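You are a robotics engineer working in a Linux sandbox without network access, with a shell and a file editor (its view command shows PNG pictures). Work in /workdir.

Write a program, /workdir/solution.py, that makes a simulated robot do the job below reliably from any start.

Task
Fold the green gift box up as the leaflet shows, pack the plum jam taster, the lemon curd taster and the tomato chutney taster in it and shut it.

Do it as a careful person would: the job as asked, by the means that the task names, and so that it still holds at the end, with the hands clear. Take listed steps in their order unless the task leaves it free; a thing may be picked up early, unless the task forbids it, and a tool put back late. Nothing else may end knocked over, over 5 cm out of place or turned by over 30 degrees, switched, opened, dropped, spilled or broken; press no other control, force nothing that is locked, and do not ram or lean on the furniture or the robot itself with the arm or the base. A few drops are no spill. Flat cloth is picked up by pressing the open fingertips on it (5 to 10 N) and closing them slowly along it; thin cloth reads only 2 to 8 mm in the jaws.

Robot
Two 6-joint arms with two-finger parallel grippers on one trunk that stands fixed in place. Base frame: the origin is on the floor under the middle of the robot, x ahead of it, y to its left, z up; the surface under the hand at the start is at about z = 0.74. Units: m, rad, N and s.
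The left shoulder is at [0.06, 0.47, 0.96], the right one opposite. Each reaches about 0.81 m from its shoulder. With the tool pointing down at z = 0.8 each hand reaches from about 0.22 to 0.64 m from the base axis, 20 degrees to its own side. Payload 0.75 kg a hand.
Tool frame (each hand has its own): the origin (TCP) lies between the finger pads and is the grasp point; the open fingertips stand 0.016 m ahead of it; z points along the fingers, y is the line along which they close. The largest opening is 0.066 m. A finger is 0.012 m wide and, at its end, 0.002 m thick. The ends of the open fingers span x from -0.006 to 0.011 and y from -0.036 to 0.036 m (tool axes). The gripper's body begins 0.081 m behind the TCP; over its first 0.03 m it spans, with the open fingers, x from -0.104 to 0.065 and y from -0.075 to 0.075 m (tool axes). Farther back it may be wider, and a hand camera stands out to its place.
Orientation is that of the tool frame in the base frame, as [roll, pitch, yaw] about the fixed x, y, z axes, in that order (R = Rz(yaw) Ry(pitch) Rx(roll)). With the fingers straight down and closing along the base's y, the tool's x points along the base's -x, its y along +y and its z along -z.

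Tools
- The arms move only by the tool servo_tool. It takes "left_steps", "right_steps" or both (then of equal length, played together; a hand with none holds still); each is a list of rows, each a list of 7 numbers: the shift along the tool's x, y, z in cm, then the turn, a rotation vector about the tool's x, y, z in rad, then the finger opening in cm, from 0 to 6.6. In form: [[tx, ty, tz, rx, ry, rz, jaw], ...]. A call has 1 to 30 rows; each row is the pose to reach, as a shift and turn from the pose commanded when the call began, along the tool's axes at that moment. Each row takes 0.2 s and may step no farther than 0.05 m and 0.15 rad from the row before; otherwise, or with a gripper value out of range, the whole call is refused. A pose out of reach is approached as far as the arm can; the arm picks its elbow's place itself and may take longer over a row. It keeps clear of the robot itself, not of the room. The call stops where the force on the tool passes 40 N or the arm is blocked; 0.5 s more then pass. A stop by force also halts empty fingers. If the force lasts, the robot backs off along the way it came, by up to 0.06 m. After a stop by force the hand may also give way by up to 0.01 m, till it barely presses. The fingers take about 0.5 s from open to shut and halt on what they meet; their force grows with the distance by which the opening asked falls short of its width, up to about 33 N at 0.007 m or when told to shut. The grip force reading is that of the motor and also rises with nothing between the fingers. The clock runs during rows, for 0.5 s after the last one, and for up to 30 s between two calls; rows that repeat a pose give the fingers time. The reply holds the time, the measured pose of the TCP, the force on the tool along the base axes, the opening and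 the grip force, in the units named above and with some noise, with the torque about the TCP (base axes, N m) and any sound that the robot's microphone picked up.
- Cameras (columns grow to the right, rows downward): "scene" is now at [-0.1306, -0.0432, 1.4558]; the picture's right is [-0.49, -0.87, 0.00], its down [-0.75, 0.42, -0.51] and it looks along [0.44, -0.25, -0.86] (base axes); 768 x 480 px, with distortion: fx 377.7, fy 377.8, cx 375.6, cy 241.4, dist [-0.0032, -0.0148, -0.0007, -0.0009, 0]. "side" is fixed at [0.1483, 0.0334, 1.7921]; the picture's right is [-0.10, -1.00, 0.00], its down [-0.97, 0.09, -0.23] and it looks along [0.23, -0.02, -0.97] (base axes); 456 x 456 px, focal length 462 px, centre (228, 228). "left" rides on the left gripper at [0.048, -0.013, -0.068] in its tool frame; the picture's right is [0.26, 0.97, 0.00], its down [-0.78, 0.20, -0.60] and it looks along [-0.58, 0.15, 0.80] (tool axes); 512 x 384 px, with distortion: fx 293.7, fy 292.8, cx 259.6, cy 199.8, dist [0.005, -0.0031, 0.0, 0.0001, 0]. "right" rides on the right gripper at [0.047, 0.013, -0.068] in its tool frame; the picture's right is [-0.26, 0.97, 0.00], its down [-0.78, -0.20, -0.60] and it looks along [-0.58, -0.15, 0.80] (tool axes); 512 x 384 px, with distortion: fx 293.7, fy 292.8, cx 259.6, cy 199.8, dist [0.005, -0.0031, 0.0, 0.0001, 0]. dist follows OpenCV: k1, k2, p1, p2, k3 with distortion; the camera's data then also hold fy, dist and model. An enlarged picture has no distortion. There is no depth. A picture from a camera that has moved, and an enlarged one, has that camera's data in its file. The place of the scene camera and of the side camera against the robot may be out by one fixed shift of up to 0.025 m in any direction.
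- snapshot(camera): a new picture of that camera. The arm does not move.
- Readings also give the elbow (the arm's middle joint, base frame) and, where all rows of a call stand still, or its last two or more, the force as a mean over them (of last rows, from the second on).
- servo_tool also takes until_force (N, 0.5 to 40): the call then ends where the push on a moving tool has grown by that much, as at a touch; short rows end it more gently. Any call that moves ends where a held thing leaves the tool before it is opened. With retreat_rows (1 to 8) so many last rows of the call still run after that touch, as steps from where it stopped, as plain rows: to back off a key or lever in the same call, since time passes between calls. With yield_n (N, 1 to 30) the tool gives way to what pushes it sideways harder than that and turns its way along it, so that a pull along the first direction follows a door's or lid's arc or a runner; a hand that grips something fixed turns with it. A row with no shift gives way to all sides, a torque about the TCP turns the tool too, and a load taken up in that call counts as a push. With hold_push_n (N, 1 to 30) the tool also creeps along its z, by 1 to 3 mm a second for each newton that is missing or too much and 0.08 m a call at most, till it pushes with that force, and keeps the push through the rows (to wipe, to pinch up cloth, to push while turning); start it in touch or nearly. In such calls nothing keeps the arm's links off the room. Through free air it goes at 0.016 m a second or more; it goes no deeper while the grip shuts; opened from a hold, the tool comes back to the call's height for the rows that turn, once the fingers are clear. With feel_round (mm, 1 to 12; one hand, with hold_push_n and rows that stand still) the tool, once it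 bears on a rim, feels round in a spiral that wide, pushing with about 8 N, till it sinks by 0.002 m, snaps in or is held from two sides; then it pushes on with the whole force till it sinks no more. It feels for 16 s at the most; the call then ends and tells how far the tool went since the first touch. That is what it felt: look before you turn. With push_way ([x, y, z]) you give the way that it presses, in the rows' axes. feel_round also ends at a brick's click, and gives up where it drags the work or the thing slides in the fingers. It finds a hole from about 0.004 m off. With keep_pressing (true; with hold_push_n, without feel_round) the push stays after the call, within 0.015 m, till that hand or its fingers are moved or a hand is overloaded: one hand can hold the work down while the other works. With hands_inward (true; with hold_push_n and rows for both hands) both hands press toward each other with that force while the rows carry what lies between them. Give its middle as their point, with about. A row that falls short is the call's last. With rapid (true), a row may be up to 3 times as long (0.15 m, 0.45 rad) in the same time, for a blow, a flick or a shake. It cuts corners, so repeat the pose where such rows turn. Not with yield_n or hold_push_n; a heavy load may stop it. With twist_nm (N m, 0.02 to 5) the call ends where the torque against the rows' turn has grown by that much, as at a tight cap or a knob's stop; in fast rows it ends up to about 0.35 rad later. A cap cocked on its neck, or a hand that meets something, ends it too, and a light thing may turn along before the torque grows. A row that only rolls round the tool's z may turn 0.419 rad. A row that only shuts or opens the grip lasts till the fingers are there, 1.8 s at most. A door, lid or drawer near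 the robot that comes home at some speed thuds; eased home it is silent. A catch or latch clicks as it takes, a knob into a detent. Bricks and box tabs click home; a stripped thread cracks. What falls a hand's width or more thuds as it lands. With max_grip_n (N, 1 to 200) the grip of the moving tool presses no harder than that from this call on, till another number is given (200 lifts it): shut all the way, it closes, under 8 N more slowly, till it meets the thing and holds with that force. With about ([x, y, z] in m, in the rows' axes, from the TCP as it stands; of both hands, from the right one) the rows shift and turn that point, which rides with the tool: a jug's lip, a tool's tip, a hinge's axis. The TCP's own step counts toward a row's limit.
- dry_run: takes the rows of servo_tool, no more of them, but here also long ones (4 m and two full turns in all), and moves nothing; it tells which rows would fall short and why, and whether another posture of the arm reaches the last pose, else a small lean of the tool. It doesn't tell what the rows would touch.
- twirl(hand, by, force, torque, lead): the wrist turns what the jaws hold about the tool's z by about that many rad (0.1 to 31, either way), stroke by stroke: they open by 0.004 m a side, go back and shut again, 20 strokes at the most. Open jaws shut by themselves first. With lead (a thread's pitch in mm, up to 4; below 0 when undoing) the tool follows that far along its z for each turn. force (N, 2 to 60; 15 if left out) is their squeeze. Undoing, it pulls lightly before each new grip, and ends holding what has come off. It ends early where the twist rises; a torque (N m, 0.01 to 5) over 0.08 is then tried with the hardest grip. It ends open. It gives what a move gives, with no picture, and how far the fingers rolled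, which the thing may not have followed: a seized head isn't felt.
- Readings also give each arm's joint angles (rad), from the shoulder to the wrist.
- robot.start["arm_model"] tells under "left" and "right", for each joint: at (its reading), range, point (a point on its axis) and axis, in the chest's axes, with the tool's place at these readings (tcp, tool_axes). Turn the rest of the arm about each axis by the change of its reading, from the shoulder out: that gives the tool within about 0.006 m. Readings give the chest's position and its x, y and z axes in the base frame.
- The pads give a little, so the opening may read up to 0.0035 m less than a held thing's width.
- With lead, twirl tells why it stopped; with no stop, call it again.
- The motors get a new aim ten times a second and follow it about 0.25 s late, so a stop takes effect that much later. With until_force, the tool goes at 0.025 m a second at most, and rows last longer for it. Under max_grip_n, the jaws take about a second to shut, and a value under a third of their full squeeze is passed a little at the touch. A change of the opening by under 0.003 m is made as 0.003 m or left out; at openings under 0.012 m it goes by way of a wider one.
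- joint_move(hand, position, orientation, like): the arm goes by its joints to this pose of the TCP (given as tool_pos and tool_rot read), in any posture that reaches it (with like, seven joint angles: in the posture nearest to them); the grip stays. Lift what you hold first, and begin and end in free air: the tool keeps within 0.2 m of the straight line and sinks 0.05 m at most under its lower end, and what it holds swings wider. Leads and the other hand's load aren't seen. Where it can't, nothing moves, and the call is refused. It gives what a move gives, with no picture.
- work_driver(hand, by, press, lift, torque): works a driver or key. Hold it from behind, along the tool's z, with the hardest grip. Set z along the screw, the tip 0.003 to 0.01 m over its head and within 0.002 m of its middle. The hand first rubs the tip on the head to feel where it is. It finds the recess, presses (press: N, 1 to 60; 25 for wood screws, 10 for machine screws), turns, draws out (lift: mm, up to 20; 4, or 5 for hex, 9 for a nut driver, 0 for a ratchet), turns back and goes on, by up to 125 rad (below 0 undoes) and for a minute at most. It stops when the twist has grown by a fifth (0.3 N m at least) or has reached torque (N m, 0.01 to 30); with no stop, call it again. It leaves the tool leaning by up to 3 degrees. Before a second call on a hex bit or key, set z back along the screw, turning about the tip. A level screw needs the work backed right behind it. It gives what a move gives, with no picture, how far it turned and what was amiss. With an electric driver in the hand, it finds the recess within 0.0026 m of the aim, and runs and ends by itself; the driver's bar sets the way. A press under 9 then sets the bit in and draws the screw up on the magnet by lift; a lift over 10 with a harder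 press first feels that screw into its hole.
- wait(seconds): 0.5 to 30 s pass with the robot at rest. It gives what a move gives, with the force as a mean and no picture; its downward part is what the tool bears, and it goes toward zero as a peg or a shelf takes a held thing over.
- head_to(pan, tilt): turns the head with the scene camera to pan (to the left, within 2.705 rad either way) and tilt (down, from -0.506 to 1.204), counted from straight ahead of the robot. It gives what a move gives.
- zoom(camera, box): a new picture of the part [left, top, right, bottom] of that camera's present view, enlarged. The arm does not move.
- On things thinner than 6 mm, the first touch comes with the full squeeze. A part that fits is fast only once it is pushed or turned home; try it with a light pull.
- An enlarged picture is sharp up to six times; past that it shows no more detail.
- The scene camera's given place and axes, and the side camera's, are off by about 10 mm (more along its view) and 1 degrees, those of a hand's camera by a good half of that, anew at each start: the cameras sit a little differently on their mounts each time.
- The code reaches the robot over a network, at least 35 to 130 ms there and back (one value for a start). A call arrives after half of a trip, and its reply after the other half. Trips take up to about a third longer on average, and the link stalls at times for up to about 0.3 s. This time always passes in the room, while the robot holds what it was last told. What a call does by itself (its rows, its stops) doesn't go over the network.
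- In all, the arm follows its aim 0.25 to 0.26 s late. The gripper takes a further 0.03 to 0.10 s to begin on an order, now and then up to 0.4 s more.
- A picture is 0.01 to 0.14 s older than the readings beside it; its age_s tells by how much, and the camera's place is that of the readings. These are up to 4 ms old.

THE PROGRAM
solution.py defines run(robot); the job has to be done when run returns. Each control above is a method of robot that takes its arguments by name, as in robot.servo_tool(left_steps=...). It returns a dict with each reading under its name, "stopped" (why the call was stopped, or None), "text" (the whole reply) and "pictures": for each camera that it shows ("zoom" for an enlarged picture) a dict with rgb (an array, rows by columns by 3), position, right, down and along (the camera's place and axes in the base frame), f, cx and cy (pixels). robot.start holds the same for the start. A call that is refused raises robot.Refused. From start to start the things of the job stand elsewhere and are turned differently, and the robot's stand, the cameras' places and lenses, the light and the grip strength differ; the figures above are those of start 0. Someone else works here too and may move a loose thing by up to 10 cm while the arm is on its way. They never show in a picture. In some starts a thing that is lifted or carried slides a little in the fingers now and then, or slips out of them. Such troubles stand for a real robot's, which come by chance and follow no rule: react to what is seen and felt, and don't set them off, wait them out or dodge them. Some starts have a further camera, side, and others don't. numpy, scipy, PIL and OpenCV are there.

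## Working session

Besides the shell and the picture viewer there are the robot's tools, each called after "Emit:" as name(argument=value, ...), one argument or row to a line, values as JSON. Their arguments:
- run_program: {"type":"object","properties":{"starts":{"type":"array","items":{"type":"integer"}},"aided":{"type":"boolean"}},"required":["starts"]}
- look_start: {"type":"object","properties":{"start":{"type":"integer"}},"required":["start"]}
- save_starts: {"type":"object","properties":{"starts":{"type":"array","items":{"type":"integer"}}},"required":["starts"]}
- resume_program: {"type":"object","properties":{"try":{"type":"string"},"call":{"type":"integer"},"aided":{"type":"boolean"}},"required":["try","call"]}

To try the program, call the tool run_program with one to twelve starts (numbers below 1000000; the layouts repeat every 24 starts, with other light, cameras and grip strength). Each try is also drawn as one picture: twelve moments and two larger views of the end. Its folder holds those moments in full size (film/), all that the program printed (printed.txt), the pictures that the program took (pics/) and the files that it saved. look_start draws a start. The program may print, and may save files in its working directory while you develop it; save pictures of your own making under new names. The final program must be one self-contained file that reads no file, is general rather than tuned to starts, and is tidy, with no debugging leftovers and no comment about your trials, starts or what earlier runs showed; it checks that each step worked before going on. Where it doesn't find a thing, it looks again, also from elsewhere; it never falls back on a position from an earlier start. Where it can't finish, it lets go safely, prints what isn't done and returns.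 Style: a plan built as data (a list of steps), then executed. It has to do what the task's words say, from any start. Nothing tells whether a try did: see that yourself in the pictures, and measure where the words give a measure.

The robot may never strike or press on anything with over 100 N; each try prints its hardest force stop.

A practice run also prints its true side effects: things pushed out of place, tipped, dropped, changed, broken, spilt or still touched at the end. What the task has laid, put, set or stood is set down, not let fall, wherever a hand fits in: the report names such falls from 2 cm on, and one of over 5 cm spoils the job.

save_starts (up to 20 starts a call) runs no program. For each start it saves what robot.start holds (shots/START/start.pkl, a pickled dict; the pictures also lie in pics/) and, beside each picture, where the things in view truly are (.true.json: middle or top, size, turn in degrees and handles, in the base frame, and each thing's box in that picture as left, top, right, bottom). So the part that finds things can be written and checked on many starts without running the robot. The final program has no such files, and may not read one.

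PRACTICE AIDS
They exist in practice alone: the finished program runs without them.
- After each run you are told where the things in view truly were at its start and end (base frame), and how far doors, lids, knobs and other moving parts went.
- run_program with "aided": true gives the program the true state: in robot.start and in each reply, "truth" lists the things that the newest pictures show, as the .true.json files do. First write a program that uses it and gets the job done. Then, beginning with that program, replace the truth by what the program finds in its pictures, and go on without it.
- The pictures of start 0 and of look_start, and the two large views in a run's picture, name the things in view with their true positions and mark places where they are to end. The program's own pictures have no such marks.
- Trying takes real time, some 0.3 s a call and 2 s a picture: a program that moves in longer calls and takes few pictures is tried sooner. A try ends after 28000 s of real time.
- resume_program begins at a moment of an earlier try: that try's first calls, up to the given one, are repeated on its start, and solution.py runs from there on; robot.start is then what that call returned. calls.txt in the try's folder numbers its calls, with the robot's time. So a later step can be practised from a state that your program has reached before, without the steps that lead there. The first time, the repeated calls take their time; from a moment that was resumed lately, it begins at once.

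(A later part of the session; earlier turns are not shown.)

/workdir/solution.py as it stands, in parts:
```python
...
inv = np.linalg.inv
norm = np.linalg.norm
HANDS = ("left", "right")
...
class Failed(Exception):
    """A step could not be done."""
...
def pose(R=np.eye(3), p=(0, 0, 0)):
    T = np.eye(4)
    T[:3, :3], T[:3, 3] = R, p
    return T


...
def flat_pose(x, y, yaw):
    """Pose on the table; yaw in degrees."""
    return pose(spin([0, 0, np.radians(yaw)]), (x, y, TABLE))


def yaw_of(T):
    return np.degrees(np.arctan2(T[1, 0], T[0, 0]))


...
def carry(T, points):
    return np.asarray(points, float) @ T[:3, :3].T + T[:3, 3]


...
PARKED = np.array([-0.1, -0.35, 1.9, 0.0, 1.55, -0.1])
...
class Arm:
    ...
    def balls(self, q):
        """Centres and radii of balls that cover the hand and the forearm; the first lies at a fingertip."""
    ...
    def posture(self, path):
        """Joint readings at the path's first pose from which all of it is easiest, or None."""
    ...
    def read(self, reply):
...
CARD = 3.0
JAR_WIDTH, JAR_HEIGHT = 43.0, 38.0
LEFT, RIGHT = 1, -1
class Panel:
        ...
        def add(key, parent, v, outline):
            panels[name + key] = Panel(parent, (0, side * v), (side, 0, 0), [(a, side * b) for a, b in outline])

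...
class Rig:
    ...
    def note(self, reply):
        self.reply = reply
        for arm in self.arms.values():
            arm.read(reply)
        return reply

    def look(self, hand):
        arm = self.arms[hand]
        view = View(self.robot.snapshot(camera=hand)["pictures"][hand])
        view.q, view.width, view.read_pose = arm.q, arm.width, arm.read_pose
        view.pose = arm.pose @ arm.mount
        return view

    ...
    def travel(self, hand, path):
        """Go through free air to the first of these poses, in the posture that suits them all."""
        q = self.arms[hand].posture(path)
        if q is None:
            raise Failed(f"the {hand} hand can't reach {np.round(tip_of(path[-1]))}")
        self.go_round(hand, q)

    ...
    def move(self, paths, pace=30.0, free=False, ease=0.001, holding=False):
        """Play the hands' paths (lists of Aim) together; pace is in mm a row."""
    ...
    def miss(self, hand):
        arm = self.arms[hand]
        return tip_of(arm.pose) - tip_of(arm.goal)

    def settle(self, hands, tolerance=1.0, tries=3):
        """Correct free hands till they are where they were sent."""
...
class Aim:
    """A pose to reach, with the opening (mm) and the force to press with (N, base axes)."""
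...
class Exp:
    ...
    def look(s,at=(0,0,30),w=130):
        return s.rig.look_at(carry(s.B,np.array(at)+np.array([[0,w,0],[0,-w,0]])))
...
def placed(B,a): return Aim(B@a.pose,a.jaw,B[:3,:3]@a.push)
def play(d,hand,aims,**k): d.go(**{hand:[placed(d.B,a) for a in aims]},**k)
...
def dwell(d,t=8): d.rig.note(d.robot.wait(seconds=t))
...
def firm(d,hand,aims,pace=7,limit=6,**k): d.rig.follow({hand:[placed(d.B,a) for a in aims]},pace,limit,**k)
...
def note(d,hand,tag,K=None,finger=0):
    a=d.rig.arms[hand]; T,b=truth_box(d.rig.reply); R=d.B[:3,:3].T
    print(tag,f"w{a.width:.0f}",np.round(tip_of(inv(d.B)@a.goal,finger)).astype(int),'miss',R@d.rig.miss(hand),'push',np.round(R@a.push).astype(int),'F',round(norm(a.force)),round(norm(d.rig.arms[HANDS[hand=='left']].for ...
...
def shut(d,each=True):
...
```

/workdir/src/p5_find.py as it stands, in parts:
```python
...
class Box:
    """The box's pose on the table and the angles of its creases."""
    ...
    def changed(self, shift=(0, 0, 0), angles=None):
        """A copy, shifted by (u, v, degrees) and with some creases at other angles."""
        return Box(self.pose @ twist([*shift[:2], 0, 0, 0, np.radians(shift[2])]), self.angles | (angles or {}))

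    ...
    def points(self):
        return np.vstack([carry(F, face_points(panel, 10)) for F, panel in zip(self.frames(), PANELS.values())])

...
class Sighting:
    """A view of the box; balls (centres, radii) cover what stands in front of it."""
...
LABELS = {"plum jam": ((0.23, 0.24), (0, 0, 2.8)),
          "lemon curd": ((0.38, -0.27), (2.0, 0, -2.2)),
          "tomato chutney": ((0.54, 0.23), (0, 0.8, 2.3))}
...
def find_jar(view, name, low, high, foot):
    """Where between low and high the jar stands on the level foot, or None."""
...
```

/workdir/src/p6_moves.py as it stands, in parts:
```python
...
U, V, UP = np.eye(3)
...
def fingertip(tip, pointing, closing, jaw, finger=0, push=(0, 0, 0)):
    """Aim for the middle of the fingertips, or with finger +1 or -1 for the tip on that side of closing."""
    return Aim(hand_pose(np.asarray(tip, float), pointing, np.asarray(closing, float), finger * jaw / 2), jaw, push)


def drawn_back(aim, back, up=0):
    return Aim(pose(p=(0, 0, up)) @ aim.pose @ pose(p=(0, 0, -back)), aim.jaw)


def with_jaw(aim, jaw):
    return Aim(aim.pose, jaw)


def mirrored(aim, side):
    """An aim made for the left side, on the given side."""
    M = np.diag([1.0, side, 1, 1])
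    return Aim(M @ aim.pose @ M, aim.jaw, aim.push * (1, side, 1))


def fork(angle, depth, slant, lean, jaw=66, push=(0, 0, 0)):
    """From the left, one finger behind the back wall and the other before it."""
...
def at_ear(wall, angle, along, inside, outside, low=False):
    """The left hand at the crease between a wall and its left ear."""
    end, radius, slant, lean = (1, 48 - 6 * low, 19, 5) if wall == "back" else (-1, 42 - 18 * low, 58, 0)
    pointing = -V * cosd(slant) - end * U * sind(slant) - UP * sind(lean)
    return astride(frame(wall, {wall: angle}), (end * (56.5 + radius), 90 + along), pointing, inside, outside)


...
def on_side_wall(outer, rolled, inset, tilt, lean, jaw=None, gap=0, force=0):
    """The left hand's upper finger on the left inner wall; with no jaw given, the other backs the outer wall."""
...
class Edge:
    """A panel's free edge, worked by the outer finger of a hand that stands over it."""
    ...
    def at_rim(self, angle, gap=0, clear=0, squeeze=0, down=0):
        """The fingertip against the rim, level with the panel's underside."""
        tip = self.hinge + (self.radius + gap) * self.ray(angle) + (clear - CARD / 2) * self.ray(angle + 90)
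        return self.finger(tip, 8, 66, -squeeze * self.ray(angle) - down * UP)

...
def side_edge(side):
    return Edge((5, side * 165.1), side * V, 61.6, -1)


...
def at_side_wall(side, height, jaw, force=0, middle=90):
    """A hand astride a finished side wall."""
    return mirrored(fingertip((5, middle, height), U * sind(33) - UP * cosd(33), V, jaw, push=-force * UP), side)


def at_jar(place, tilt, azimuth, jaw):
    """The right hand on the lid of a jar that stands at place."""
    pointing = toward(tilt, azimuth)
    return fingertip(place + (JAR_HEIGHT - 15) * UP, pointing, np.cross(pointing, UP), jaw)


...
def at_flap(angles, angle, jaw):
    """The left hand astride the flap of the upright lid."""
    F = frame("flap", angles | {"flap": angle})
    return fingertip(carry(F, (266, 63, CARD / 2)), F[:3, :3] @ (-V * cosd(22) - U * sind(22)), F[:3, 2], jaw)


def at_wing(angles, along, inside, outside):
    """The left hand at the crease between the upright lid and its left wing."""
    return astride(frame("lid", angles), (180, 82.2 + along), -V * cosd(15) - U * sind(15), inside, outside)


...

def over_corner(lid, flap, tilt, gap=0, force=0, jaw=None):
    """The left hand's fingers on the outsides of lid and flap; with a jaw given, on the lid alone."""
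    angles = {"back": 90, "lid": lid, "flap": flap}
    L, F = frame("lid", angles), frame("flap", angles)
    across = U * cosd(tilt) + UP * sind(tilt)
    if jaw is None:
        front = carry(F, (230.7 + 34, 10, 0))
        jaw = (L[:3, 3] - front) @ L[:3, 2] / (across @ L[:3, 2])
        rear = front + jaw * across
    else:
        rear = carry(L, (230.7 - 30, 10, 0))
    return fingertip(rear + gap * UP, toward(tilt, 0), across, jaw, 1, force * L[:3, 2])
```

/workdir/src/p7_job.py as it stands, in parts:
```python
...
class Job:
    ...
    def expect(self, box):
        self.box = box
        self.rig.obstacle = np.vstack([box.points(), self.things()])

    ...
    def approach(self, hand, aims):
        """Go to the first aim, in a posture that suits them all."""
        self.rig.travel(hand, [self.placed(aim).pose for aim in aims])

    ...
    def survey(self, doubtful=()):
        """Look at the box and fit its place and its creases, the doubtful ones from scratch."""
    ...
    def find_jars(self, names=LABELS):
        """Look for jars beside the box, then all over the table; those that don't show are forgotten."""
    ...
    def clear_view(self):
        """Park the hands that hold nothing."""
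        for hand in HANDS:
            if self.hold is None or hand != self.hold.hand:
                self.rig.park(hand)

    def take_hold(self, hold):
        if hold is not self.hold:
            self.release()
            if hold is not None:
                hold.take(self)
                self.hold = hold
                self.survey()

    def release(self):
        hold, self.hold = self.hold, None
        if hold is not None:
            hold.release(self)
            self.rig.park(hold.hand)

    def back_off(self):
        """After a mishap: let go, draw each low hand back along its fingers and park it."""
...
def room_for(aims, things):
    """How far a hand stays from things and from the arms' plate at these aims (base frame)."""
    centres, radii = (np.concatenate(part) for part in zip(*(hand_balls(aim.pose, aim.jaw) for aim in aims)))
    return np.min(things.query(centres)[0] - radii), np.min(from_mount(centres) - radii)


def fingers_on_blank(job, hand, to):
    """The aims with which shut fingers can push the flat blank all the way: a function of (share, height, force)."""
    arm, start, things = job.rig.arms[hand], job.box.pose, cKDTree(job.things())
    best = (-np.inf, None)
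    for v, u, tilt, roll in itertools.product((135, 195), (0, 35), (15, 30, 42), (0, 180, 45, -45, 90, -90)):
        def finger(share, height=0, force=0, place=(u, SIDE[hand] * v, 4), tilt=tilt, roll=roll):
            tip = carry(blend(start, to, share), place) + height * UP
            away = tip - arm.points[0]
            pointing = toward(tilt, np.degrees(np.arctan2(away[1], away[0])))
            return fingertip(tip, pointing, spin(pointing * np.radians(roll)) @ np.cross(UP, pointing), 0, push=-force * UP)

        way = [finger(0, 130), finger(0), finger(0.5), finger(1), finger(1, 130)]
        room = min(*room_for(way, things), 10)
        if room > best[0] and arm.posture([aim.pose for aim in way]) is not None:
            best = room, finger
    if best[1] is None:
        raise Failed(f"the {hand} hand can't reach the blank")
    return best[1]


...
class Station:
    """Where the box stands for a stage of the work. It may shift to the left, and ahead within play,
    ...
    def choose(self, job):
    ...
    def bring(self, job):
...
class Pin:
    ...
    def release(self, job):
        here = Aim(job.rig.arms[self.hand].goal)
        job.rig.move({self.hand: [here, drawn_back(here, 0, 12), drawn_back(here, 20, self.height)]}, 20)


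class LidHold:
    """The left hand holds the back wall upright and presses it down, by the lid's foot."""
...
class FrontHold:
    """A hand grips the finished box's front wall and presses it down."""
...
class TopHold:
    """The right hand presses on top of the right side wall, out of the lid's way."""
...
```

```bash
cd /workdir; cat > src/p8_steps.py <<'E'


# ---------------------------------------------------------------- folding

def for_hand(hand, make, rows):
    """Aims made for the left side from rows of arguments, on this hand's side."""
    return [mirrored(make(*row), SIDE[hand]) for row in rows]


def hook(job, hand, edge, top, squeeze):
    """Lift a flat panel's rim by friction till it stays off the table, then get under it and raise it to top."""
    squeeze += (0, 2, -1, 3)[job.attempt % 4]
    level = 0.2 - 0.7 * min(job.attempt, 2)

    def seat(force):
        job.place(hand, [edge.at_rim(0, 5, 5)])
        job.play(hand, [edge.at_rim(0, 4, level)] + [edge.at_rim(0, 0, level, f, 1) for f in (1, force / 2, force)], 1.5)

    job.approach(hand, [edge.at_rim(0, 5, 120), edge.at_rim(0), edge.behind(top)])
    seat(squeeze)
    job.play(hand, [edge.at_rim(angle, squeeze=squeeze) for angle in (3, 19)], 0.9, ease=0.008)
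    job.dwell(5)
    job.play(hand, [edge.at_rim(12, squeeze=squeeze / 2), edge.at_rim(8, 2), edge.at_rim(6, 6)], 2, ease=0.004)
    seat(4)
    job.play(hand, [edge.at_rim(4, 0, -1, 4), edge.behind(12, squeeze=4), edge.behind(20, squeeze=3)], 1.5, ease=0.008)
    job.play(hand, [edge.behind(angle, squeeze=2) for angle in np.linspace(26, top, 5)], 5)


def lift_rim(job, hand, edge, top, seconds):
    """Bend a flat panel up a little, so that a finger can get under it."""
    hook(job, hand, edge, top, 5)
    job.dwell(seconds)
    off = edge.behind(top / 3, 14)
    job.play(hand, [edge.behind(top - 10), edge.behind(top / 2, 4), off, drawn_back(off, 0, 70)], 8)


def raise_back_wall(job):
    """Lift the back wall by its ear, take it in the jaws and bend it well past upright."""
    angle = job.box.angles["back"]
    over = [fork(a, 20, 17, lean, 0, (-ahead, 0, -down))
            for a, lean, ahead, down in ((85, 4, 4, 12), (97, 5, 3.5, 12), (108, 5, 2, 11), (120, 6, 0.5, 10),
                                         (131 + 4 * min(job.attempt, 2), 6, -1, 9))]
    up = [fork(76, 20, 17, 6, 8), fork(85, 20, 17, 4, 8)]
    if angle < 40:
        beside = fork(0, -66, 0, -33, 60)
        way_in = [drawn_back(beside, 0, 60), drawn_back(beside, 0, 12), drawn_back(beside, -2, 2)]
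        under = [fork(0, -58, 0, -33, 60), fork(0, -7, 0, -33, 60)]
        up[:0] = [fork(*row) for row in ((10, -7, 4, -35, 20), (25, -7, 12, -31, 5), (45, -7, 17, -15, 5),
                                         (60, -7, 17, 0, 5), (72, -7, 17, 8, 6))]
    else:
        beside = fork(angle - 8, -70, 17, 0, 40)
        way_in, under = [drawn_back(beside, 0, 90), beside], [fork(angle - 8, 20, 17, 0, 40)]
    job.approach("left", way_in + under + up + over)
    job.place("left", way_in[1:])
    job.play("left", under, 6)
    job.firm("left", up)
    job.play("left", [fork(85, 20, 17, 4, 0, (-4, 0, 0))] * 4 + over[:1])
    job.expect(job.box.changed(angles={"back": 85}))
    job.release()
    job.firm("left", over[1:], limit=5, ways=LEVEL)
    job.dwell()
    job.play("left", [fork(110, 20, 17, 5, 0, -8 * UP), fork(90, 20, 17, 4, 0, -4 * UP), fork(80, 20, 17, 3, 0)], 8)
    beside = fork(72, -70, 18, 0, 30)
    job.play("left", [fork(72, 20, 17, 0, 30)] * 2 + [beside, drawn_back(beside, 0, 90)], 12)


def raise_front_wall(job):
    edge, angle = Edge((-56.5, -30), -U, 64, -1), job.box.angles["front"]
    if angle < 25:
        hook(job, "left", edge, 75, 7)
    else:
        behind = edge.behind(angle, 10)
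        job.approach("left", [drawn_back(behind, 0, 90), behind, edge.behind(149)])
        job.place("left", [drawn_back(behind, 0, 90), behind], 15)
        job.play("left", [edge.behind(angle), edge.behind(max(angle, 75))], 5)
    job.firm("left", [edge.behind(a) for a in (95, 115, 135, 142, 149)], limit=10)
    job.dwell()
    off = edge.behind(76, 6)
    job.play("left", [edge.behind(a) for a in (125, 105, 85)] + [off, drawn_back(off, 0, 90)], 10)


def fold_over(job, hand, angle, above, first, bend, again, over, out):
    """Bend an ear or a wing square with the outer finger, then pinch it flat against its panel so that it stays."""
    job.approach(hand, [above] + first + bend + again + over + out)
    if angle < 50:
        job.place(hand, first[:1])
        job.play(hand, first[1:], 10)
        job.firm(hand, bend)
        job.dwell(2)
    job.place(hand, again, 15)
    job.firm(hand, over)
    job.dwell()
    job.play(hand, out, 12)


def fold_ear(job, hand, wall):
    stands, depth = (76, -16) if wall == "back" else (82, -19)

    def aims(*rows):
        return for_hand(hand, lambda more, *rest: at_ear(wall, stands + more, *rest), rows)

    first, out = aims((0, 70, 44, 22, True), (0, 46, 44, 22, True)), aims((8, depth, 44, 8), (4, 62, 44, 12))
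    fold_over(job, hand, job.box.angles[f"{hand} {wall} ear"], drawn_back(first[0], 10, 110), first,
              bend=aims((0, 44, 78, -12, True), (0, 38, 93, -27, True), (0, 24, 104, -38, True),
                        (0, 6, 108, -42, True), (0, -10, 106, -40, True)),
              again=aims((0, 60, 106, -40, True), (2, 58, 24, 20)),
              over=aims((2, 20, 24, 20), (3, 2, 28, 20), (5, depth, 26, 14), (8, depth, 12, 1.5)),
              out=out + [drawn_back(out[-1], 10, 110)])


def fold_wing(job, hand):
    def aims(*rows):
        return for_hand(hand, lambda *row: at_wing(job.box.angles, *row), rows)

    first = aims((75, 44, 22), (48, 44, 22))
    fold_over(job, hand, job.box.angles[f"{hand} wing"], drawn_back(first[0], 20), first,
              bend=aims((47, 79, -13), (41, 95, -29), (26, 107, -41), (6, 111, -45), (-12, 108, -42)),
              again=aims((65, 108, -42), (62, 24, 20)),
              over=aims((24, 24, 20), (2, 28, 20), (-24, 26, 14), (-24, 7.5, 1.5)),
              out=aims((-24, 50, 8), (62, 50, 12)))


def raise_side_wall(job, hand):
    """Lift a side wall from under its rim till it stays half way up."""
    def aims(*rows):
        return for_hand(hand, lambda *row: on_side_wall(*row[:4], 0, *row[4:]), rows)

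    first = aims((0, 20, 14, 42, 0, 24), (0, 20, 14, 42, 0))
    up = aims((15, 24, 16, 45, 0), (35, 28, 16, 45, 10), (55, 34, 16, 45, 35), (75, 45, 18, 45, 55), (80, 52, 18, 45, 58))
    back = aims((60, 36, 18, 45, 40), (45, 22, 18, 45, 30, 12))
    job.approach(hand, [drawn_back(first[0], 20, 70)] + first + up)
    job.place(hand, first[:1])
    job.play(hand, first[1:], 6)
    job.firm(hand, up)
    job.dwell()
    job.play(hand, back + [drawn_back(back[-1], 20, 60)], 10)


def roll_side_wall(job, hand):
    """Roll a side wall in over the ears and pinch it till its tabs click into the floor."""
    def aims(*rows):
        return for_hand(hand, lambda *row: on_side_wall(*row[:4], 33, *row[4:]), rows)

    side, angles, clicks = SIDE[hand], job.box.angles, job.rig.clicks
    outer, rolled = angles[f"{hand} outer"], angles[f"{hand} top"] + angles[f"{hand} inner"]
    first = aims((min(outer - 3, 80), min(rolled, 22), 18, 45, 30, 14))
    roll = aims(*[row for row in ((55, 34, 16, 45, 35), (75, 45, 18, 45, 55), (84, 62, 18, 45, 58)) if row[0] > outer],
                (88, 80, 20, 35), (90, 100, 20, 25), (90, 125, 16, 12), (90, 142, 10, 4), (90, 152, 9, 0))
    if hand not in job.locked:
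        job.approach(hand, [drawn_back(first[0], 20, 60)] + first + roll)
        job.place(hand, first)
        for aim in roll:
            job.firm(hand, [aim])
            if norm(job.rig.miss(hand)) > 14:
                raise Failed("the wall does not roll in")
        for width, jaw in ((28, 28), (22, 20), (16, 10), (11, 3)):
            job.play(hand, [at_side_wall(side, 13, jaw, middle=95 - width / 2)] * 3, 4)
        job.dwell(2)
        job.play(hand, [at_side_wall(side, 13, 28)] * 2)
    else:
        job.approach(hand, [at_side_wall(side, 150, 28), at_side_wall(side, 13, 28)])
        job.place(hand, [at_side_wall(side, 150, 28), at_side_wall(side, 80, 28)])
    for height in (36, 24, 46):
        job.place(hand, [at_side_wall(side, height, 28)], 12)
        job.play(hand, [at_side_wall(side, height, 0)] * 4 + [at_side_wall(side, height, 28)] * 3)
        if job.rig.clicks > clicks:
            job.locked.add(hand)
        if hand in job.locked:
            break
    job.place(hand, [at_side_wall(side, 80, 28), at_side_wall(side, 80, 4)], 15)
    job.play(hand, [at_side_wall(side, 72, 4, force) for force in (8, 16, 20)], 3)
    job.dwell(2)
    job.play(hand, [at_side_wall(side, 72, 4), at_side_wall(side, 85, 4), drawn_back(at_side_wall(side, 85, 4), 60)], 15)
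    if job.rig.clicks > clicks:
        job.locked.add(hand)
    if hand not in job.locked:
        raise Failed("the tabs did not click")


def fold_flap(job):
    """Take the flap in the jaws and bend it well past square."""
    start, peak = job.box.angles["flap"], 135 + 6 * min(job.attempt, 2)
    rest = 0.62 * peak - 6

    def at(angle, jaw):
        return at_flap(job.box.angles, angle, jaw)

    turn = [at(angle, 0) for angle in np.linspace(start, peak, 6)[1:]]
    job.approach("left", [drawn_back(at(start, 30), 50), at(start, 30)] + turn)
    job.place("left", [drawn_back(at(start, 30), 35)])
    job.play("left", [at(start, 30)], 12)
    job.play("left", [at(start, 0)] * 4)
    job.firm("left", turn, 9, 4)
    job.dwell()
    job.play("left", [at(peak - 25, 0), at(rest, 0)], 9)
    job.play("left", [at(rest, 24)] * 3 + [drawn_back(at(rest, 24), 60)], 15)


def shut_lid(job):
    """Bring the lid down by its corner, keeping the flap bent in so that it passes inside the front wall."""
    first = with_jaw(over_corner(0, 77, -24), 56)
    way = [over_corner(*row) for row in ((15, 84, -18), (30, 97, -3), (42, 109, 8), (52, 112, 15), (60, 112, 21),
                                         (66, 110, 24), (69, 104, 22, 0, 60), (80, 97, 12, 0, 66), (90, 90, 5, 0, 66),
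                                         (91, 90, 5, 5, 66))]
    job.approach("left", [drawn_back(first, 10, 50), first] + way)
    job.place("left", [drawn_back(first, 10, 15)])
    job.play("left", [first], 10)
    job.firm("left", way, 6, 4)
    job.dwell()
    job.play("left", [Aim(way[-1].pose), drawn_back(way[-1], 0, 10), drawn_back(way[-1], 0, 80)], 8)


# ---------------------------------------------------------------- packing

CARRY_HEIGHT = 82


def is_packed(job, name):
    return name in job.jars and np.all(np.abs(carry(inv(job.box.pose), job.jars[name])[:2]) < (42, 75))


def grasp_azimuth(job, name, tilt, put):
    """The side from which the right hand can take a jar with most room and then go on to put."""
    arm, foot = job.rig.arms["right"], job.jars[name]
    others = [JAR_POINTS + other for key, other in job.jars.items() if key != name]
    things = cKDTree(np.vstack([job.box.points(), *others]))
    radial, best = np.degrees(np.arctan2(*(foot - arm.points[0])[1::-1])), (-np.inf, None)
    for turn in sorted(range(-180, 90, 10), key=lambda turn: abs(turn + 30)):
        grasp = at_jar(foot, tilt, radial + turn, 58)
        above = drawn_back(grasp, 0, CARRY_HEIGHT)
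        room = min(*room_for([grasp], things), 9)
        if room > best[0] + 0.5 and arm.posture([above.pose, grasp.pose, above.pose, put.pose]) is not None:
            best = room, radial + turn
    if best[0] < -4:
        raise Failed(f"the right hand can't get at the {name}")
    return best[1]


def pack_jar(job, name, place, tilt):
    """Stand a jar at a place on the box's floor; tilt keeps the hand clear of the lid."""
    rig, arm = job.rig, job.rig.arms["right"]
    job.find_jars()
    if name not in job.jars:
        raise Failed(f"the {name} is not in sight")

    def put(jaw, up):
        return job.placed(drawn_back(at_jar(np.array([*place, CARD]), tilt, 0, jaw), 0, up))

    def take(jaw, up):
        return drawn_back(at_jar(job.jars[name], tilt, azimuth, jaw), 0, up)

    azimuth = grasp_azimuth(job, name, tilt, put(30, CARRY_HEIGHT))
    rig.travel("right", [aim.pose for aim in (take(58, 90), take(58, 0), take(58, 90), put(30, CARRY_HEIGHT), put(30, 0))])
    for height in (70, 35):
        rig.move({"right": [take(58, height)] * 2}, free=True)
        rig.settle(["right"])
        foot = find_jar(rig.look("right"), name, job.jars[name][:2] - 45, job.jars[name][:2] + 45, JAR_FOOT)
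        if foot is None or (height < 50 and norm(foot - job.jars[name]) > 10):
            raise Failed(f"the {name} is not under the hand")
        job.jars[name] = foot
    rig.move({"right": [take(58, 22), take(58, 0)]}, 12, free=True)
    rig.settle(["right"])
    rig.move({"right": [take(30, 0)] * 4})
    if abs(arm.width - JAR_WIDTH + 2) > 3:
        raise Failed(f"the {name} is not in the jaws")
    rig.move({"right": [take(30, 20), take(30, CARRY_HEIGHT)]}, 15, holding=True)
    rig.move({"right": [put(30, CARRY_HEIGHT)]}, 25, holding=True)
    for height, pace in ((50, 15), (7, 10)):
        rig.move({"right": [put(30, height)]}, pace, free=True, holding=True)
        rig.settle(["right"])
    rig.move({"right": [put(30, -1.5)]}, 3, holding=True)
    rig.move({"right": [put(50, -1)] * 3})
    rig.move({"right": [put(50, 20), drawn_back(put(50, 20), 30, 60)]}, 12)
    job.clear_view()
    job.find_jars([name])
    if not is_packed(job, name):
        raise Failed(f"the {name} does not stand in the box")
E
python3 - <<'E'
s=open('/workdir/src/p6_moves.py').read()
s=s.replace("def over_corner(lid, flap, tilt, gap=0, force=0, jaw=None):","def over_corner(lid, flap, tilt, force=0, jaw=None):").replace("fingertip(rear + gap * UP, toward","fingertip(rear, toward")
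open('/workdir/src/p6_moves.py','w').write(s)
E
cat > src/p9_plan.py <<'E'


# ---------------------------------------------------------------- the plan

class Step:
    """An action, where the box stands and how it is held for it, and what it must give:
    for some creases the lowest, the usual and the highest angle."""

    def __init__(self, text, action, arguments=(), station=None, hold=None, gives=None):
        self.text, self.action, self.arguments = text, action, arguments
        self.station, self.hold, self.gives = station, hold, gives or {}

    def perform(self, job):
        if self.station:
            job.survey(self.gives)
            self.station.bring(job)
            job.take_hold(self.hold)
        self.action(job, *self.arguments)
        if self.gives:
            job.expect(job.box.changed(angles={name: usual for name, (_, usual, _) in self.gives.items()}))
            job.clear_view()
            job.survey(self.gives)
            for name, (low, _, high) in self.gives.items():
                if not low <= job.box.angles[name] <= high:
                    raise Failed(f"the {name} crease stands at {job.box.angles[name]:.0f} degrees")


def ear_step(hand, wall, station, hold):
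    return Step(f"fold the {hand} {wall} ear in", fold_ear, (hand, wall), station, hold, {f"{hand} {wall} ear": (74, 88, 112)})


def side_wall_steps(hand, station, hold, rolling_station, rolling_hold):
    outer, top, inner = (f"{hand} {part}" for part in ("outer", "top", "inner"))
    return [
        Step(f"lift the rim of the {hand} side wall", lift_rim, (hand, side_edge(SIDE[hand]), 62, 3), station, hold,
             {inner: (5, 13, 60), top: (-9, 13, 60)}),
        Step(f"raise the {hand} side wall", raise_side_wall, (hand,), station, hold, {outer: (30, 48, 90)}),
        Step(f"roll the {hand} side wall in", roll_side_wall, (hand,), rolling_station, rolling_hold,
             {outer: (83, 90, 97), top: (-9, 90, 126), inner: (-9, 90, 126)}),
    ]


def make_plan():
    for_back = Station(340, 225, 0, play=(-80, 0))
    for_front = Station(375, 225, 0)
    for_right_ears = Station(345, 225, -13, play=(0, 48), aims=[
        side_edge(RIGHT).behind(66), *for_hand("right", on_side_wall, [(0, 20, 14, 42, 0, 0, gap) for gap in (0, 24)]),
        *for_hand("right", at_ear, [("back", 76, 70, 44, 22, True), ("back", 76, 60, 106, -40, True)])])
    for_sides = Station(335, 120, 0)
    for_jars = Station(345, 105, 40)
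    for_lid = Station(340, 100, 0)
    back_pin = Pin("right", (12, -50), 42, 52, 60)
    front_pin = Pin("right", (28, -70), 48, 84, 16, shove=-3)
    left_pin = Pin("left", (-5, 30), 25, 90, 40)
    inner_pin = Pin("right", (-10, -25), 18, 70, 6, roll=165, height=190)
    right_grip = FrontHold("right")
    return [
        Step("find the blank", find_box),
        Step("calibrate the arms on the blank", calibrate_on_blank),
        Step("slide the blank into place and calibrate there", calibrate_on_blank, (), for_back),
        Step("lift the left back ear", lift_rim, ("left", Edge((85, 90), V, 51.5, 1), 46, 1), for_back, back_pin,
             {"left back ear": (9, 19, 50)}),
        Step("raise the back wall", raise_back_wall, (), for_back, back_pin, {"back": (64, 73, 100)}),
        Step("raise the front wall", raise_front_wall, (), for_front, front_pin, {"front": (74, 87, 105)}),
        ear_step("left", "front", for_front, front_pin),
        ear_step("left", "back", for_front, front_pin),
        ear_step("right", "front", for_right_ears, left_pin),
        ear_step("right", "back", for_right_ears, left_pin),
        *side_wall_steps("right", for_right_ears, left_pin, for_sides, LidHold()),
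        *side_wall_steps("left", for_sides, inner_pin, for_sides, inner_pin),
        Step("pack the plum jam", pack_jar, ("plum jam", (24, 0), 27), for_jars),
        Step("pack the lemon curd", pack_jar, ("lemon curd", (-15, 31), 17), for_jars),
        Step("pack the tomato chutney", pack_jar, ("tomato chutney", (-15, -31), 17), for_jars),
        Step("fold the flap", fold_flap, (), for_lid, right_grip, {"flap": (68, 78, 112)}),
        Step("fold the left wing", fold_wing, ("left",), for_lid, right_grip, {"left wing": (86, 98, 125)}),
        Step("fold the right wing", fold_wing, ("right",), for_lid, FrontHold("left"), {"right wing": (86, 98, 125)}),
        Step("shut the lid", shut_lid, (), for_lid, TopHold(), {"lid": (84, 90, 97)}),
        Step("take the hands away", Job.release),
    ]


def execute(job, plan, attempts=4):
    """Do the steps in turn, each till it has worked; gives those that are left undone."""
    for index, step in enumerate(plan):
        for job.attempt in range(attempts):
            try:
                step.perform(job)
                break
            except (Failed, job.rig.robot.Refused) as trouble:
                print(f"Could not {step.text}: {trouble}.")
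                job.back_off()
        else:
            return plan[index:]
    return []


def run(robot):
    undone = execute(Job(robot), make_plan())
    print("Not done: " + "; ".join(step.text for step in undone) if undone else "The box is packed and shut.")
E
cat > dev/dbg2.py <<'E'


# ======================= dev layer
import pickle, sys, time, traceback
np.set_printoptions(linewidth=200, suppress=True, precision=1)
def short(n): return ''.join(w[0] for w in n.split()[3:])
NAMES={'fw':'front','bw':'back','l':'lid','tf':'flap'}
for _s in('left','right'): NAMES.update({_s[0]+'fe':_s+' front ear',_s[0]+'be':_s+' back ear',_s[0]+'ow':_s+' outer',_s[0]+'wt':_s+' top',_s[0]+'iw':_s+' inner',_s[0]+'lw':_s+' wing'})
ABBR={v:k for k,v in NAMES.items()}
class Counted:
    def __init__(s,robot,n=0): s.__dict__.update(robot=robot,n=n,truth={},t=0,fresh=set())
    def __getattr__(s,k):
        v=getattr(s.robot,k)
        if k in('start','Refused'): return v
        def f(**kw):
            s.n+=1
            r=v(**kw); s.t=r.get('time',s.t)
            s.truth.update({t['name']:t for t in r.get('truth',[])}); s.fresh={t['name'] for t in r.get('truth',[])}
            if r.get('stopped'): print('  STOP',s.n,r['stopped'][:90])
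            m=[l for l in r.get('text','').split('\n') if l.startswith('heard')]
            if m: print('  HEARD',s.n,m[0][7:60])
            return r
        return f
def true_box(c):
    b=c.truth.get('green gift box')
    return None if b is None else flat_pose(b['centre'][0]*1000,b['centre'][1]*1000,b['yaw']+90)
def true_angles(c): return {NAMES[short(n)]:t['now'] for n,t in c.truth.items() if 'now' in t and n in c.fresh and short(n) in NAMES}
def true_jars(c): return {n[:-7]:np.array(t['centre'])*1000 for n,t in c.truth.items() if n.endswith(' taster') and 'goal' not in n}
class _P(pickle.Pickler):
    def persistent_id(s,o):
        if isinstance(o,Counted): return ('robot',)
        if isinstance(o,type) and globals().get(o.__name__) is o: return ('cls',o.__name__)
        if id(o) in _SHARED: return ('shared',_SHARED[id(o)])
        return None
_SHARED={}
def share(plan):
    for i,st in enumerate(plan):
        for a in('station','hold'):
            if getattr(st,a) is not None: _SHARED.setdefault(id(getattr(st,a)),(st.text,a))
def save(job,text):
    c=job.rig.robot; keep=job.blank_views
    if len(job.blanks)>1: job.blank_views=[]
    with open(f'ck{c.n}.pkl','wb') as f: _P(f).dump((job,text))
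    job.blank_views=keep
def load(path,n,robot,plan):
    c=Counted(robot,n)
    class U_(pickle.Unpickler):
        def persistent_load(s,p):
            if p[0]=='shared': return getattr([st for st in plan if st.text==p[1][0]][0],p[1][1])
            return c if p[0]=='robot' else globals()[p[1]]
    job,text=U_(open(f'/workdir/runs/{path}/ck{n}.pkl','rb')).load()
    if robot is not None and 'left_tool_pos' in robot.start: job.rig.note(robot.start)
    return job,text
_fit=Sighting.fit
def _fit2(self,box,doubtful):
    out=_fit(self,box,doubtful); _fit2.last=(self,box,list(doubtful),out); return out
Sighting.fit=_fit2
_survey=Job.survey
def _survey2(job,doubtful=()):
    c=job.rig.robot; n0=c.n
    try: _survey(job,doubtful)
    finally:
        sg,guess,dbt,(box,sup)=_fit2.last; T=true_box(c); ta=true_angles(c); v=sg.view
        if T is not None:
            e=(inv(T)@box.pose)[:2,3]; ey=(yaw_of(box.pose)-yaw_of(T)+180)%360-180
            bad={k:a for k,a in ta.items() if k in doubtful or abs(a-box.angles[k])>6}
            line=f"  s{c.n} {np.round(box.pose[:2,3]).astype(int)} {yaw_of(box.pose):.0f} err{np.round(e).astype(int)}{ey:.0f} n{sup} "+' '.join(f'{ABBR[k]}={box.angles[k]:.0f}/{a:.0f}' for k,a in bad.items())+(f" tilt{c.truth['green gift box']['tilt']}" if c.truth['green gift box']['tilt']>1 else '')
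            if c.n-n0>1 or bad or norm(e)>3 or abs(ey)>1.5: print(line)
        with open(f'sv{c.n}.pkl','wb') as f: pickle.dump(dict(rgb=v.rgb,pose=v.pose,focal=v.focal,centre=v.centre,guess=(guess.pose,guess.angles),fit=(box.pose,box.angles),doubtful=dbt,T=T,true=ta,balls=job.rig.balls(),support=sup),f)
Job.survey=_survey2
_perform=Step.perform
STOP_AT=None
class Halt(BaseException): pass
def _perform2(step,job):
    c=job.rig.robot
    if job.attempt==0: save(job,step.text)
    if step.text==STOP_AT: raise Halt()
    print(f'#{c.n} t{c.t:.0f} {step.text}'+(f' (try {job.attempt+1})' if job.attempt else ''))
    try: _perform(step,job)
    except (Failed,c.Refused) as e:
        print('  FAILED',c.n,[f'{t.name}:{t.lineno}' for t in traceback.extract_tb(e.__traceback__)][2:])
        raise
    if step.action is pack_jar or step.action is calibrate_on_blank:
        tj=true_jars(c); print('  jars',{k[0]:(np.round(v[:2]).astype(int).tolist(),np.round(v[:2]-tj[k][:2]).astype(int).tolist() if k in tj else None) for k,v in job.jars.items()})
Step.perform=_perform2
_cal=calibrate
def calibrate(arms,views,blanks):
    se,B=_cal(arms,views,blanks); T=true_box(_C[0])
    print('  cal',[len(v.rim[0]) for v in views[-1]],*(() if T is None else ((inv(T)@B)[:3,3],round(yaw_of(B)-yaw_of(T),1))))
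    return se,B
_choose=Station.choose
def _choose2(st,job):
    T=_choose(st,job); d=T[:2,3]-(st.x,st.y)
    if norm(d)>1 and job.station is not st: print('  station shift',d)
    return T
Station.choose=_choose2
_C=[None]
def start(robot,resume=None,stop=None,attempts=4):
    global STOP_AT
    STOP_AT=stop; plan=make_plan(); share(plan)
    if resume:
        job,text=load(*resume,robot,plan); plan=plan[[s.text for s in plan].index(text):]
    else: job=Job(Counted(robot))
    _C[0]=job.rig.robot
    try: undone=execute(job,plan,attempts)
    except Halt: print('halted',job.rig.robot.n); return job
    print('UNDONE' if undone else 'DONE',job.rig.robot.n,job.rig.robot.t,undone[0].text if undone else '')
    return job
E
cat > dev/b.sh <<'E'
#!/bin/bash
# b.sh 'args of start'  -> dev build ; b.sh final -> clean build
cd /workdir
if [ "$1" = final ]; then cat src/p[1-9]*.py > solution.py
else cat src/p[1-9]*.py dev/dbg2.py > solution.py; [ -n "$2" ] && cat dev/$2 >> solution.py; printf '\ndef run(robot):\n    start(robot,%s)\n' "$1" >> solution.py; fi
python3 -c "import solution" && wc -l solution.py
E
chmod +x dev/b.sh
cat > dev/off2.py <<'E'
import pickle,json,sys,os,glob
exec(''.join(open(f).read() for f in sorted(glob.glob('/workdir/src/p[1-9]*.py'))))
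np.set_printoptions(linewidth=200, suppress=True, precision=1)
S=lambda k: pickle.load(open(f'/workdir/shots/{k}/start.pkl','rb'))
def TR(k):
    o={}
    for c in('scene','side','left','right'):
        try:
            for t in json.load(open(f'/workdir/shots/{k}/pics/000_{c}.true.json'))['things']: o[t['name']]=t
        except FileNotFoundError: pass
    return o
E
cat > dev/t36.py <<'E'
exec(open('/workdir/dev/off2.py').read())
import time
J=pickle.load(open('/tmp/J.pkl','rb'))
class R: 
    class Refused(Exception): pass
plan=make_plan(); st={s.text:s.station for s in plan}
for k in map(int,sys.argv[1:]):
    t0=time.time(); r=R(); r.start=S(k); job=Job(r); b=TR(k)['green gift box']
    job.jars={n:np.array([*j,744.]) for n,j in zip(LABELS,J[k])}; job.clutter=np.array([(590.,y,740) for y in range(50,400,5)])
    for a in job.rig.arms.values(): a.q=PARKED
    job.expect(Box(flat_pose(b['centre'][0]*1000,b['centre'][1]*1000,b['yaw']+90)))
    A=st['raise the back wall'].choose(job); out=f'{k} A{A[:2,3]}'
    for h in HANDS:
        f=fingers_on_blank(job,h,A); way=[f(0,130),f(0),f(.5),f(1)]; out+=f' {h[0]}{f.__defaults__[2:]}{np.round(room_for(way,cKDTree(job.things())))}'
    job.expect(Box(flat_pose(375,225,0),{'back':74,'front':88})); out+=f" C{st['fold the right back ear in'].choose(job)[:2,3]}"
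    job.expect(Box(flat_pose(345,105,40),{'back':90,'front':90,**{f'{h} {p}':90 for h in HANDS for p in('outer','top','inner','front ear','back ear')}}))
    for s in plan:
        if s.action is pack_jar:
            n,place,tilt=s.arguments; put=job.placed(drawn_back(at_jar(np.array([*place,CARD]),tilt,0,30),0,82)); foot=job.jars[n]
            try:
                az=grasp_azimuth(job,n,tilt,put); out+=f' az{az-np.degrees(np.arctan2(foot[1]+470,foot[0]-60)):.0f}'
            except Failed: out+=' FAIL'
            del job.jars[n]
    print(out,f'{time.time()-t0:.0f}s')
E
nproc; (for i in 0 1 2 3; do python3 dev/t36.py $(seq $((i*6)) $((i*6+5))) > /tmp/o$i.txt 2>&1 & done; wait; cat /tmp/o[0-3].txt)
```

```text
2
0 A[284. 225.] l((0, 135, 4), 15, 0)[208.  16.] r((0, -135, 4), 15, 0)[72. 26.] C[345. 225.] az-80 az-80 az-30 2s
1 A[284. 225.] l((0, 135, 4), 15, 0)[262.  16.] r((0, -135, 4), 15, 0)[112.  26.] C[345. 225.] az-80 az-80 az-30 2s
2 A[284. 225.] l((0, 135, 4), 15, 0)[141.  16.] r((0, -135, 4), 15, 0)[84. 26.] C[345. 225.] az-30 az-30 az-100 2s
3 A[284. 225.] l((35, 135, 4), 15, 0)[230.  41.] r((0, -135, 4), 15, 0)[108.  26.] C[345. 225.] az-10 az-20 az-30 2s
4 A[284. 225.] l((0, 135, 4), 15, 0)[216.  16.] r((0, -135, 4), 15, 0)[141.  26.] C[345. 225.] az-30 az-30 az-30 1s
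5 A[284. 225.] l((0, 135, 4), 15, 0)[262.  13.] r((0, -135, 4), 15, 0)[167.  26.] C[345. 225.] az-30 az-30 az-30 1s
6 A[284. 225.] l((0, 135, 4), 15, 0)[215.  16.] r((0, -135, 4), 30, 0)[116.  17.] C[345. 225.] az-30 az-30 az-30 3s
7 A[284. 225.] l((0, 135, 4), 15, 0)[262.  16.] r((0, -135, 4), 15, 0)[87. 26.] C[345. 225.] az-80 az-80 az-30 2s
8 A[284. 225.] l((0, 135, 4), 15, 0)[129.  16.] r((0, -135, 4), 15, 0)[106.  23.] C[345. 225.] az-90 az-30 az-30 2s
9 A[284. 225.] l((0, 135, 4), 15, 0)[248.  16.] r((35, -135, 4), 15, 0)[201.  11.] C[345. 225.] az-10 az-30 az-30 1s
10 A[284. 225.] l((35, 135, 4), 15, 0)[230.  19.] r((0, -135, 4), 30, 0)[51. 17.] C[345. 273.] az-150 az-140 az-20 3s
11 A[284. 225.] l((35, 135, 4), 15, 0)[230.   8.] r((0, -135, 4), 15, 0)[112.  26.] C[345. 225.] az-30 az-30 az-30 1s
12 A[284. 225.] l((0, 135, 4), 15, 0)[238.  16.] r((0, -135, 4), 15, 0)[129.  24.] C[345. 225.] az-40 az-180 az-180 2s
13 A[284. 225.] l((0, 135, 4), 15, 0)[177.  16.] r((0, -135, 4), 15, 0)[112.  26.] C[345. 225.] az-180 az-20 az-30 2s
14 A[284. 225.] l((0, 135, 4), 15, 0)[163.  16.] r((0, -135, 4), 15, 0)[141.  26.] C[345. 225.] az-30 az-30 az-30 1s
15 A[284. 225.] l((0, 135, 4), 15, 0)[223.  16.] r((35, -135, 4), 15, -90)[68. -9.] C[345. 225.] az-30 az-30 az-90 2s
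16 A[284. 225.] l((0, 135, 4), 15, 0)[242.  16.] r((35, -135, 4), 15, 0)[67. 40.] C[345. 225.] az-70 az-50 az-30 1s
17 A[284. 225.] l((0, 135, 4), 15, 0)[175.  16.] r((0, -135, 4), 30, 0)[97. 17.] C[345. 225.] az-90 az-10 az-30 2s
18 A[284. 225.] l((0, 135, 4), 15, 0)[262.  16.] r((0, -135, 4), 15, 0)[149.  26.] C[345. 225.] az-110 az-30 az-30 2s
19 A[284. 225.] l((0, 135, 4), 15, 0)[213.  16.] r((0, -135, 4), 42, 0)[61. 11.] C[345. 241.] az-30 az-30 az-30 4s
20 A[284. 225.] l((0, 135, 4), 15, 0)[262.  16.] r((0, -135, 4), 15, 0)[159.  26.] C[345. 225.] az-30 az-30 az-100 2s
21 A[284. 225.] l((0, 135, 4), 15, 0)[156.  16.] r((0, -135, 4), 30, 0)[114.  17.] C[345. 225.] az-10 az-20 az-30 3s
22 A[284. 225.] l((0, 135, 4), 15, 0)[223.  16.] r((0, -135, 4), 15, 0)[197.  26.] C[345. 225.] az-30 az-30 az-30 1s
23 A[284. 225.] l((0, 135, 4), 15, 0)[243.  16.] r((0, -135, 4), 15, 0)[131.  26.] C[345. 225.] az-30 az-30 az-30 1s
```

```bash
cd /workdir; python3 - <<'E'
s=open('src/p7_job.py').read()
s=s.replace("for v, u, tilt, roll in itertools.product((135, 195), (0, 35), (15, 30, 42), (0, 180, 45, -45, 90, -90)):","places = (0, 135), (35, 135), (90, 115), (0, 195)\n    for (u, v), tilt, roll in itertools.product(places, (15, 30, 42), (0, 180, 45, -45, 90, -90)):")
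open('src/p7_job.py','w').write(s)
E
dev/b.sh 'stop="raise the back wall",attempts=2'
```

```text
1989 solution.py
```

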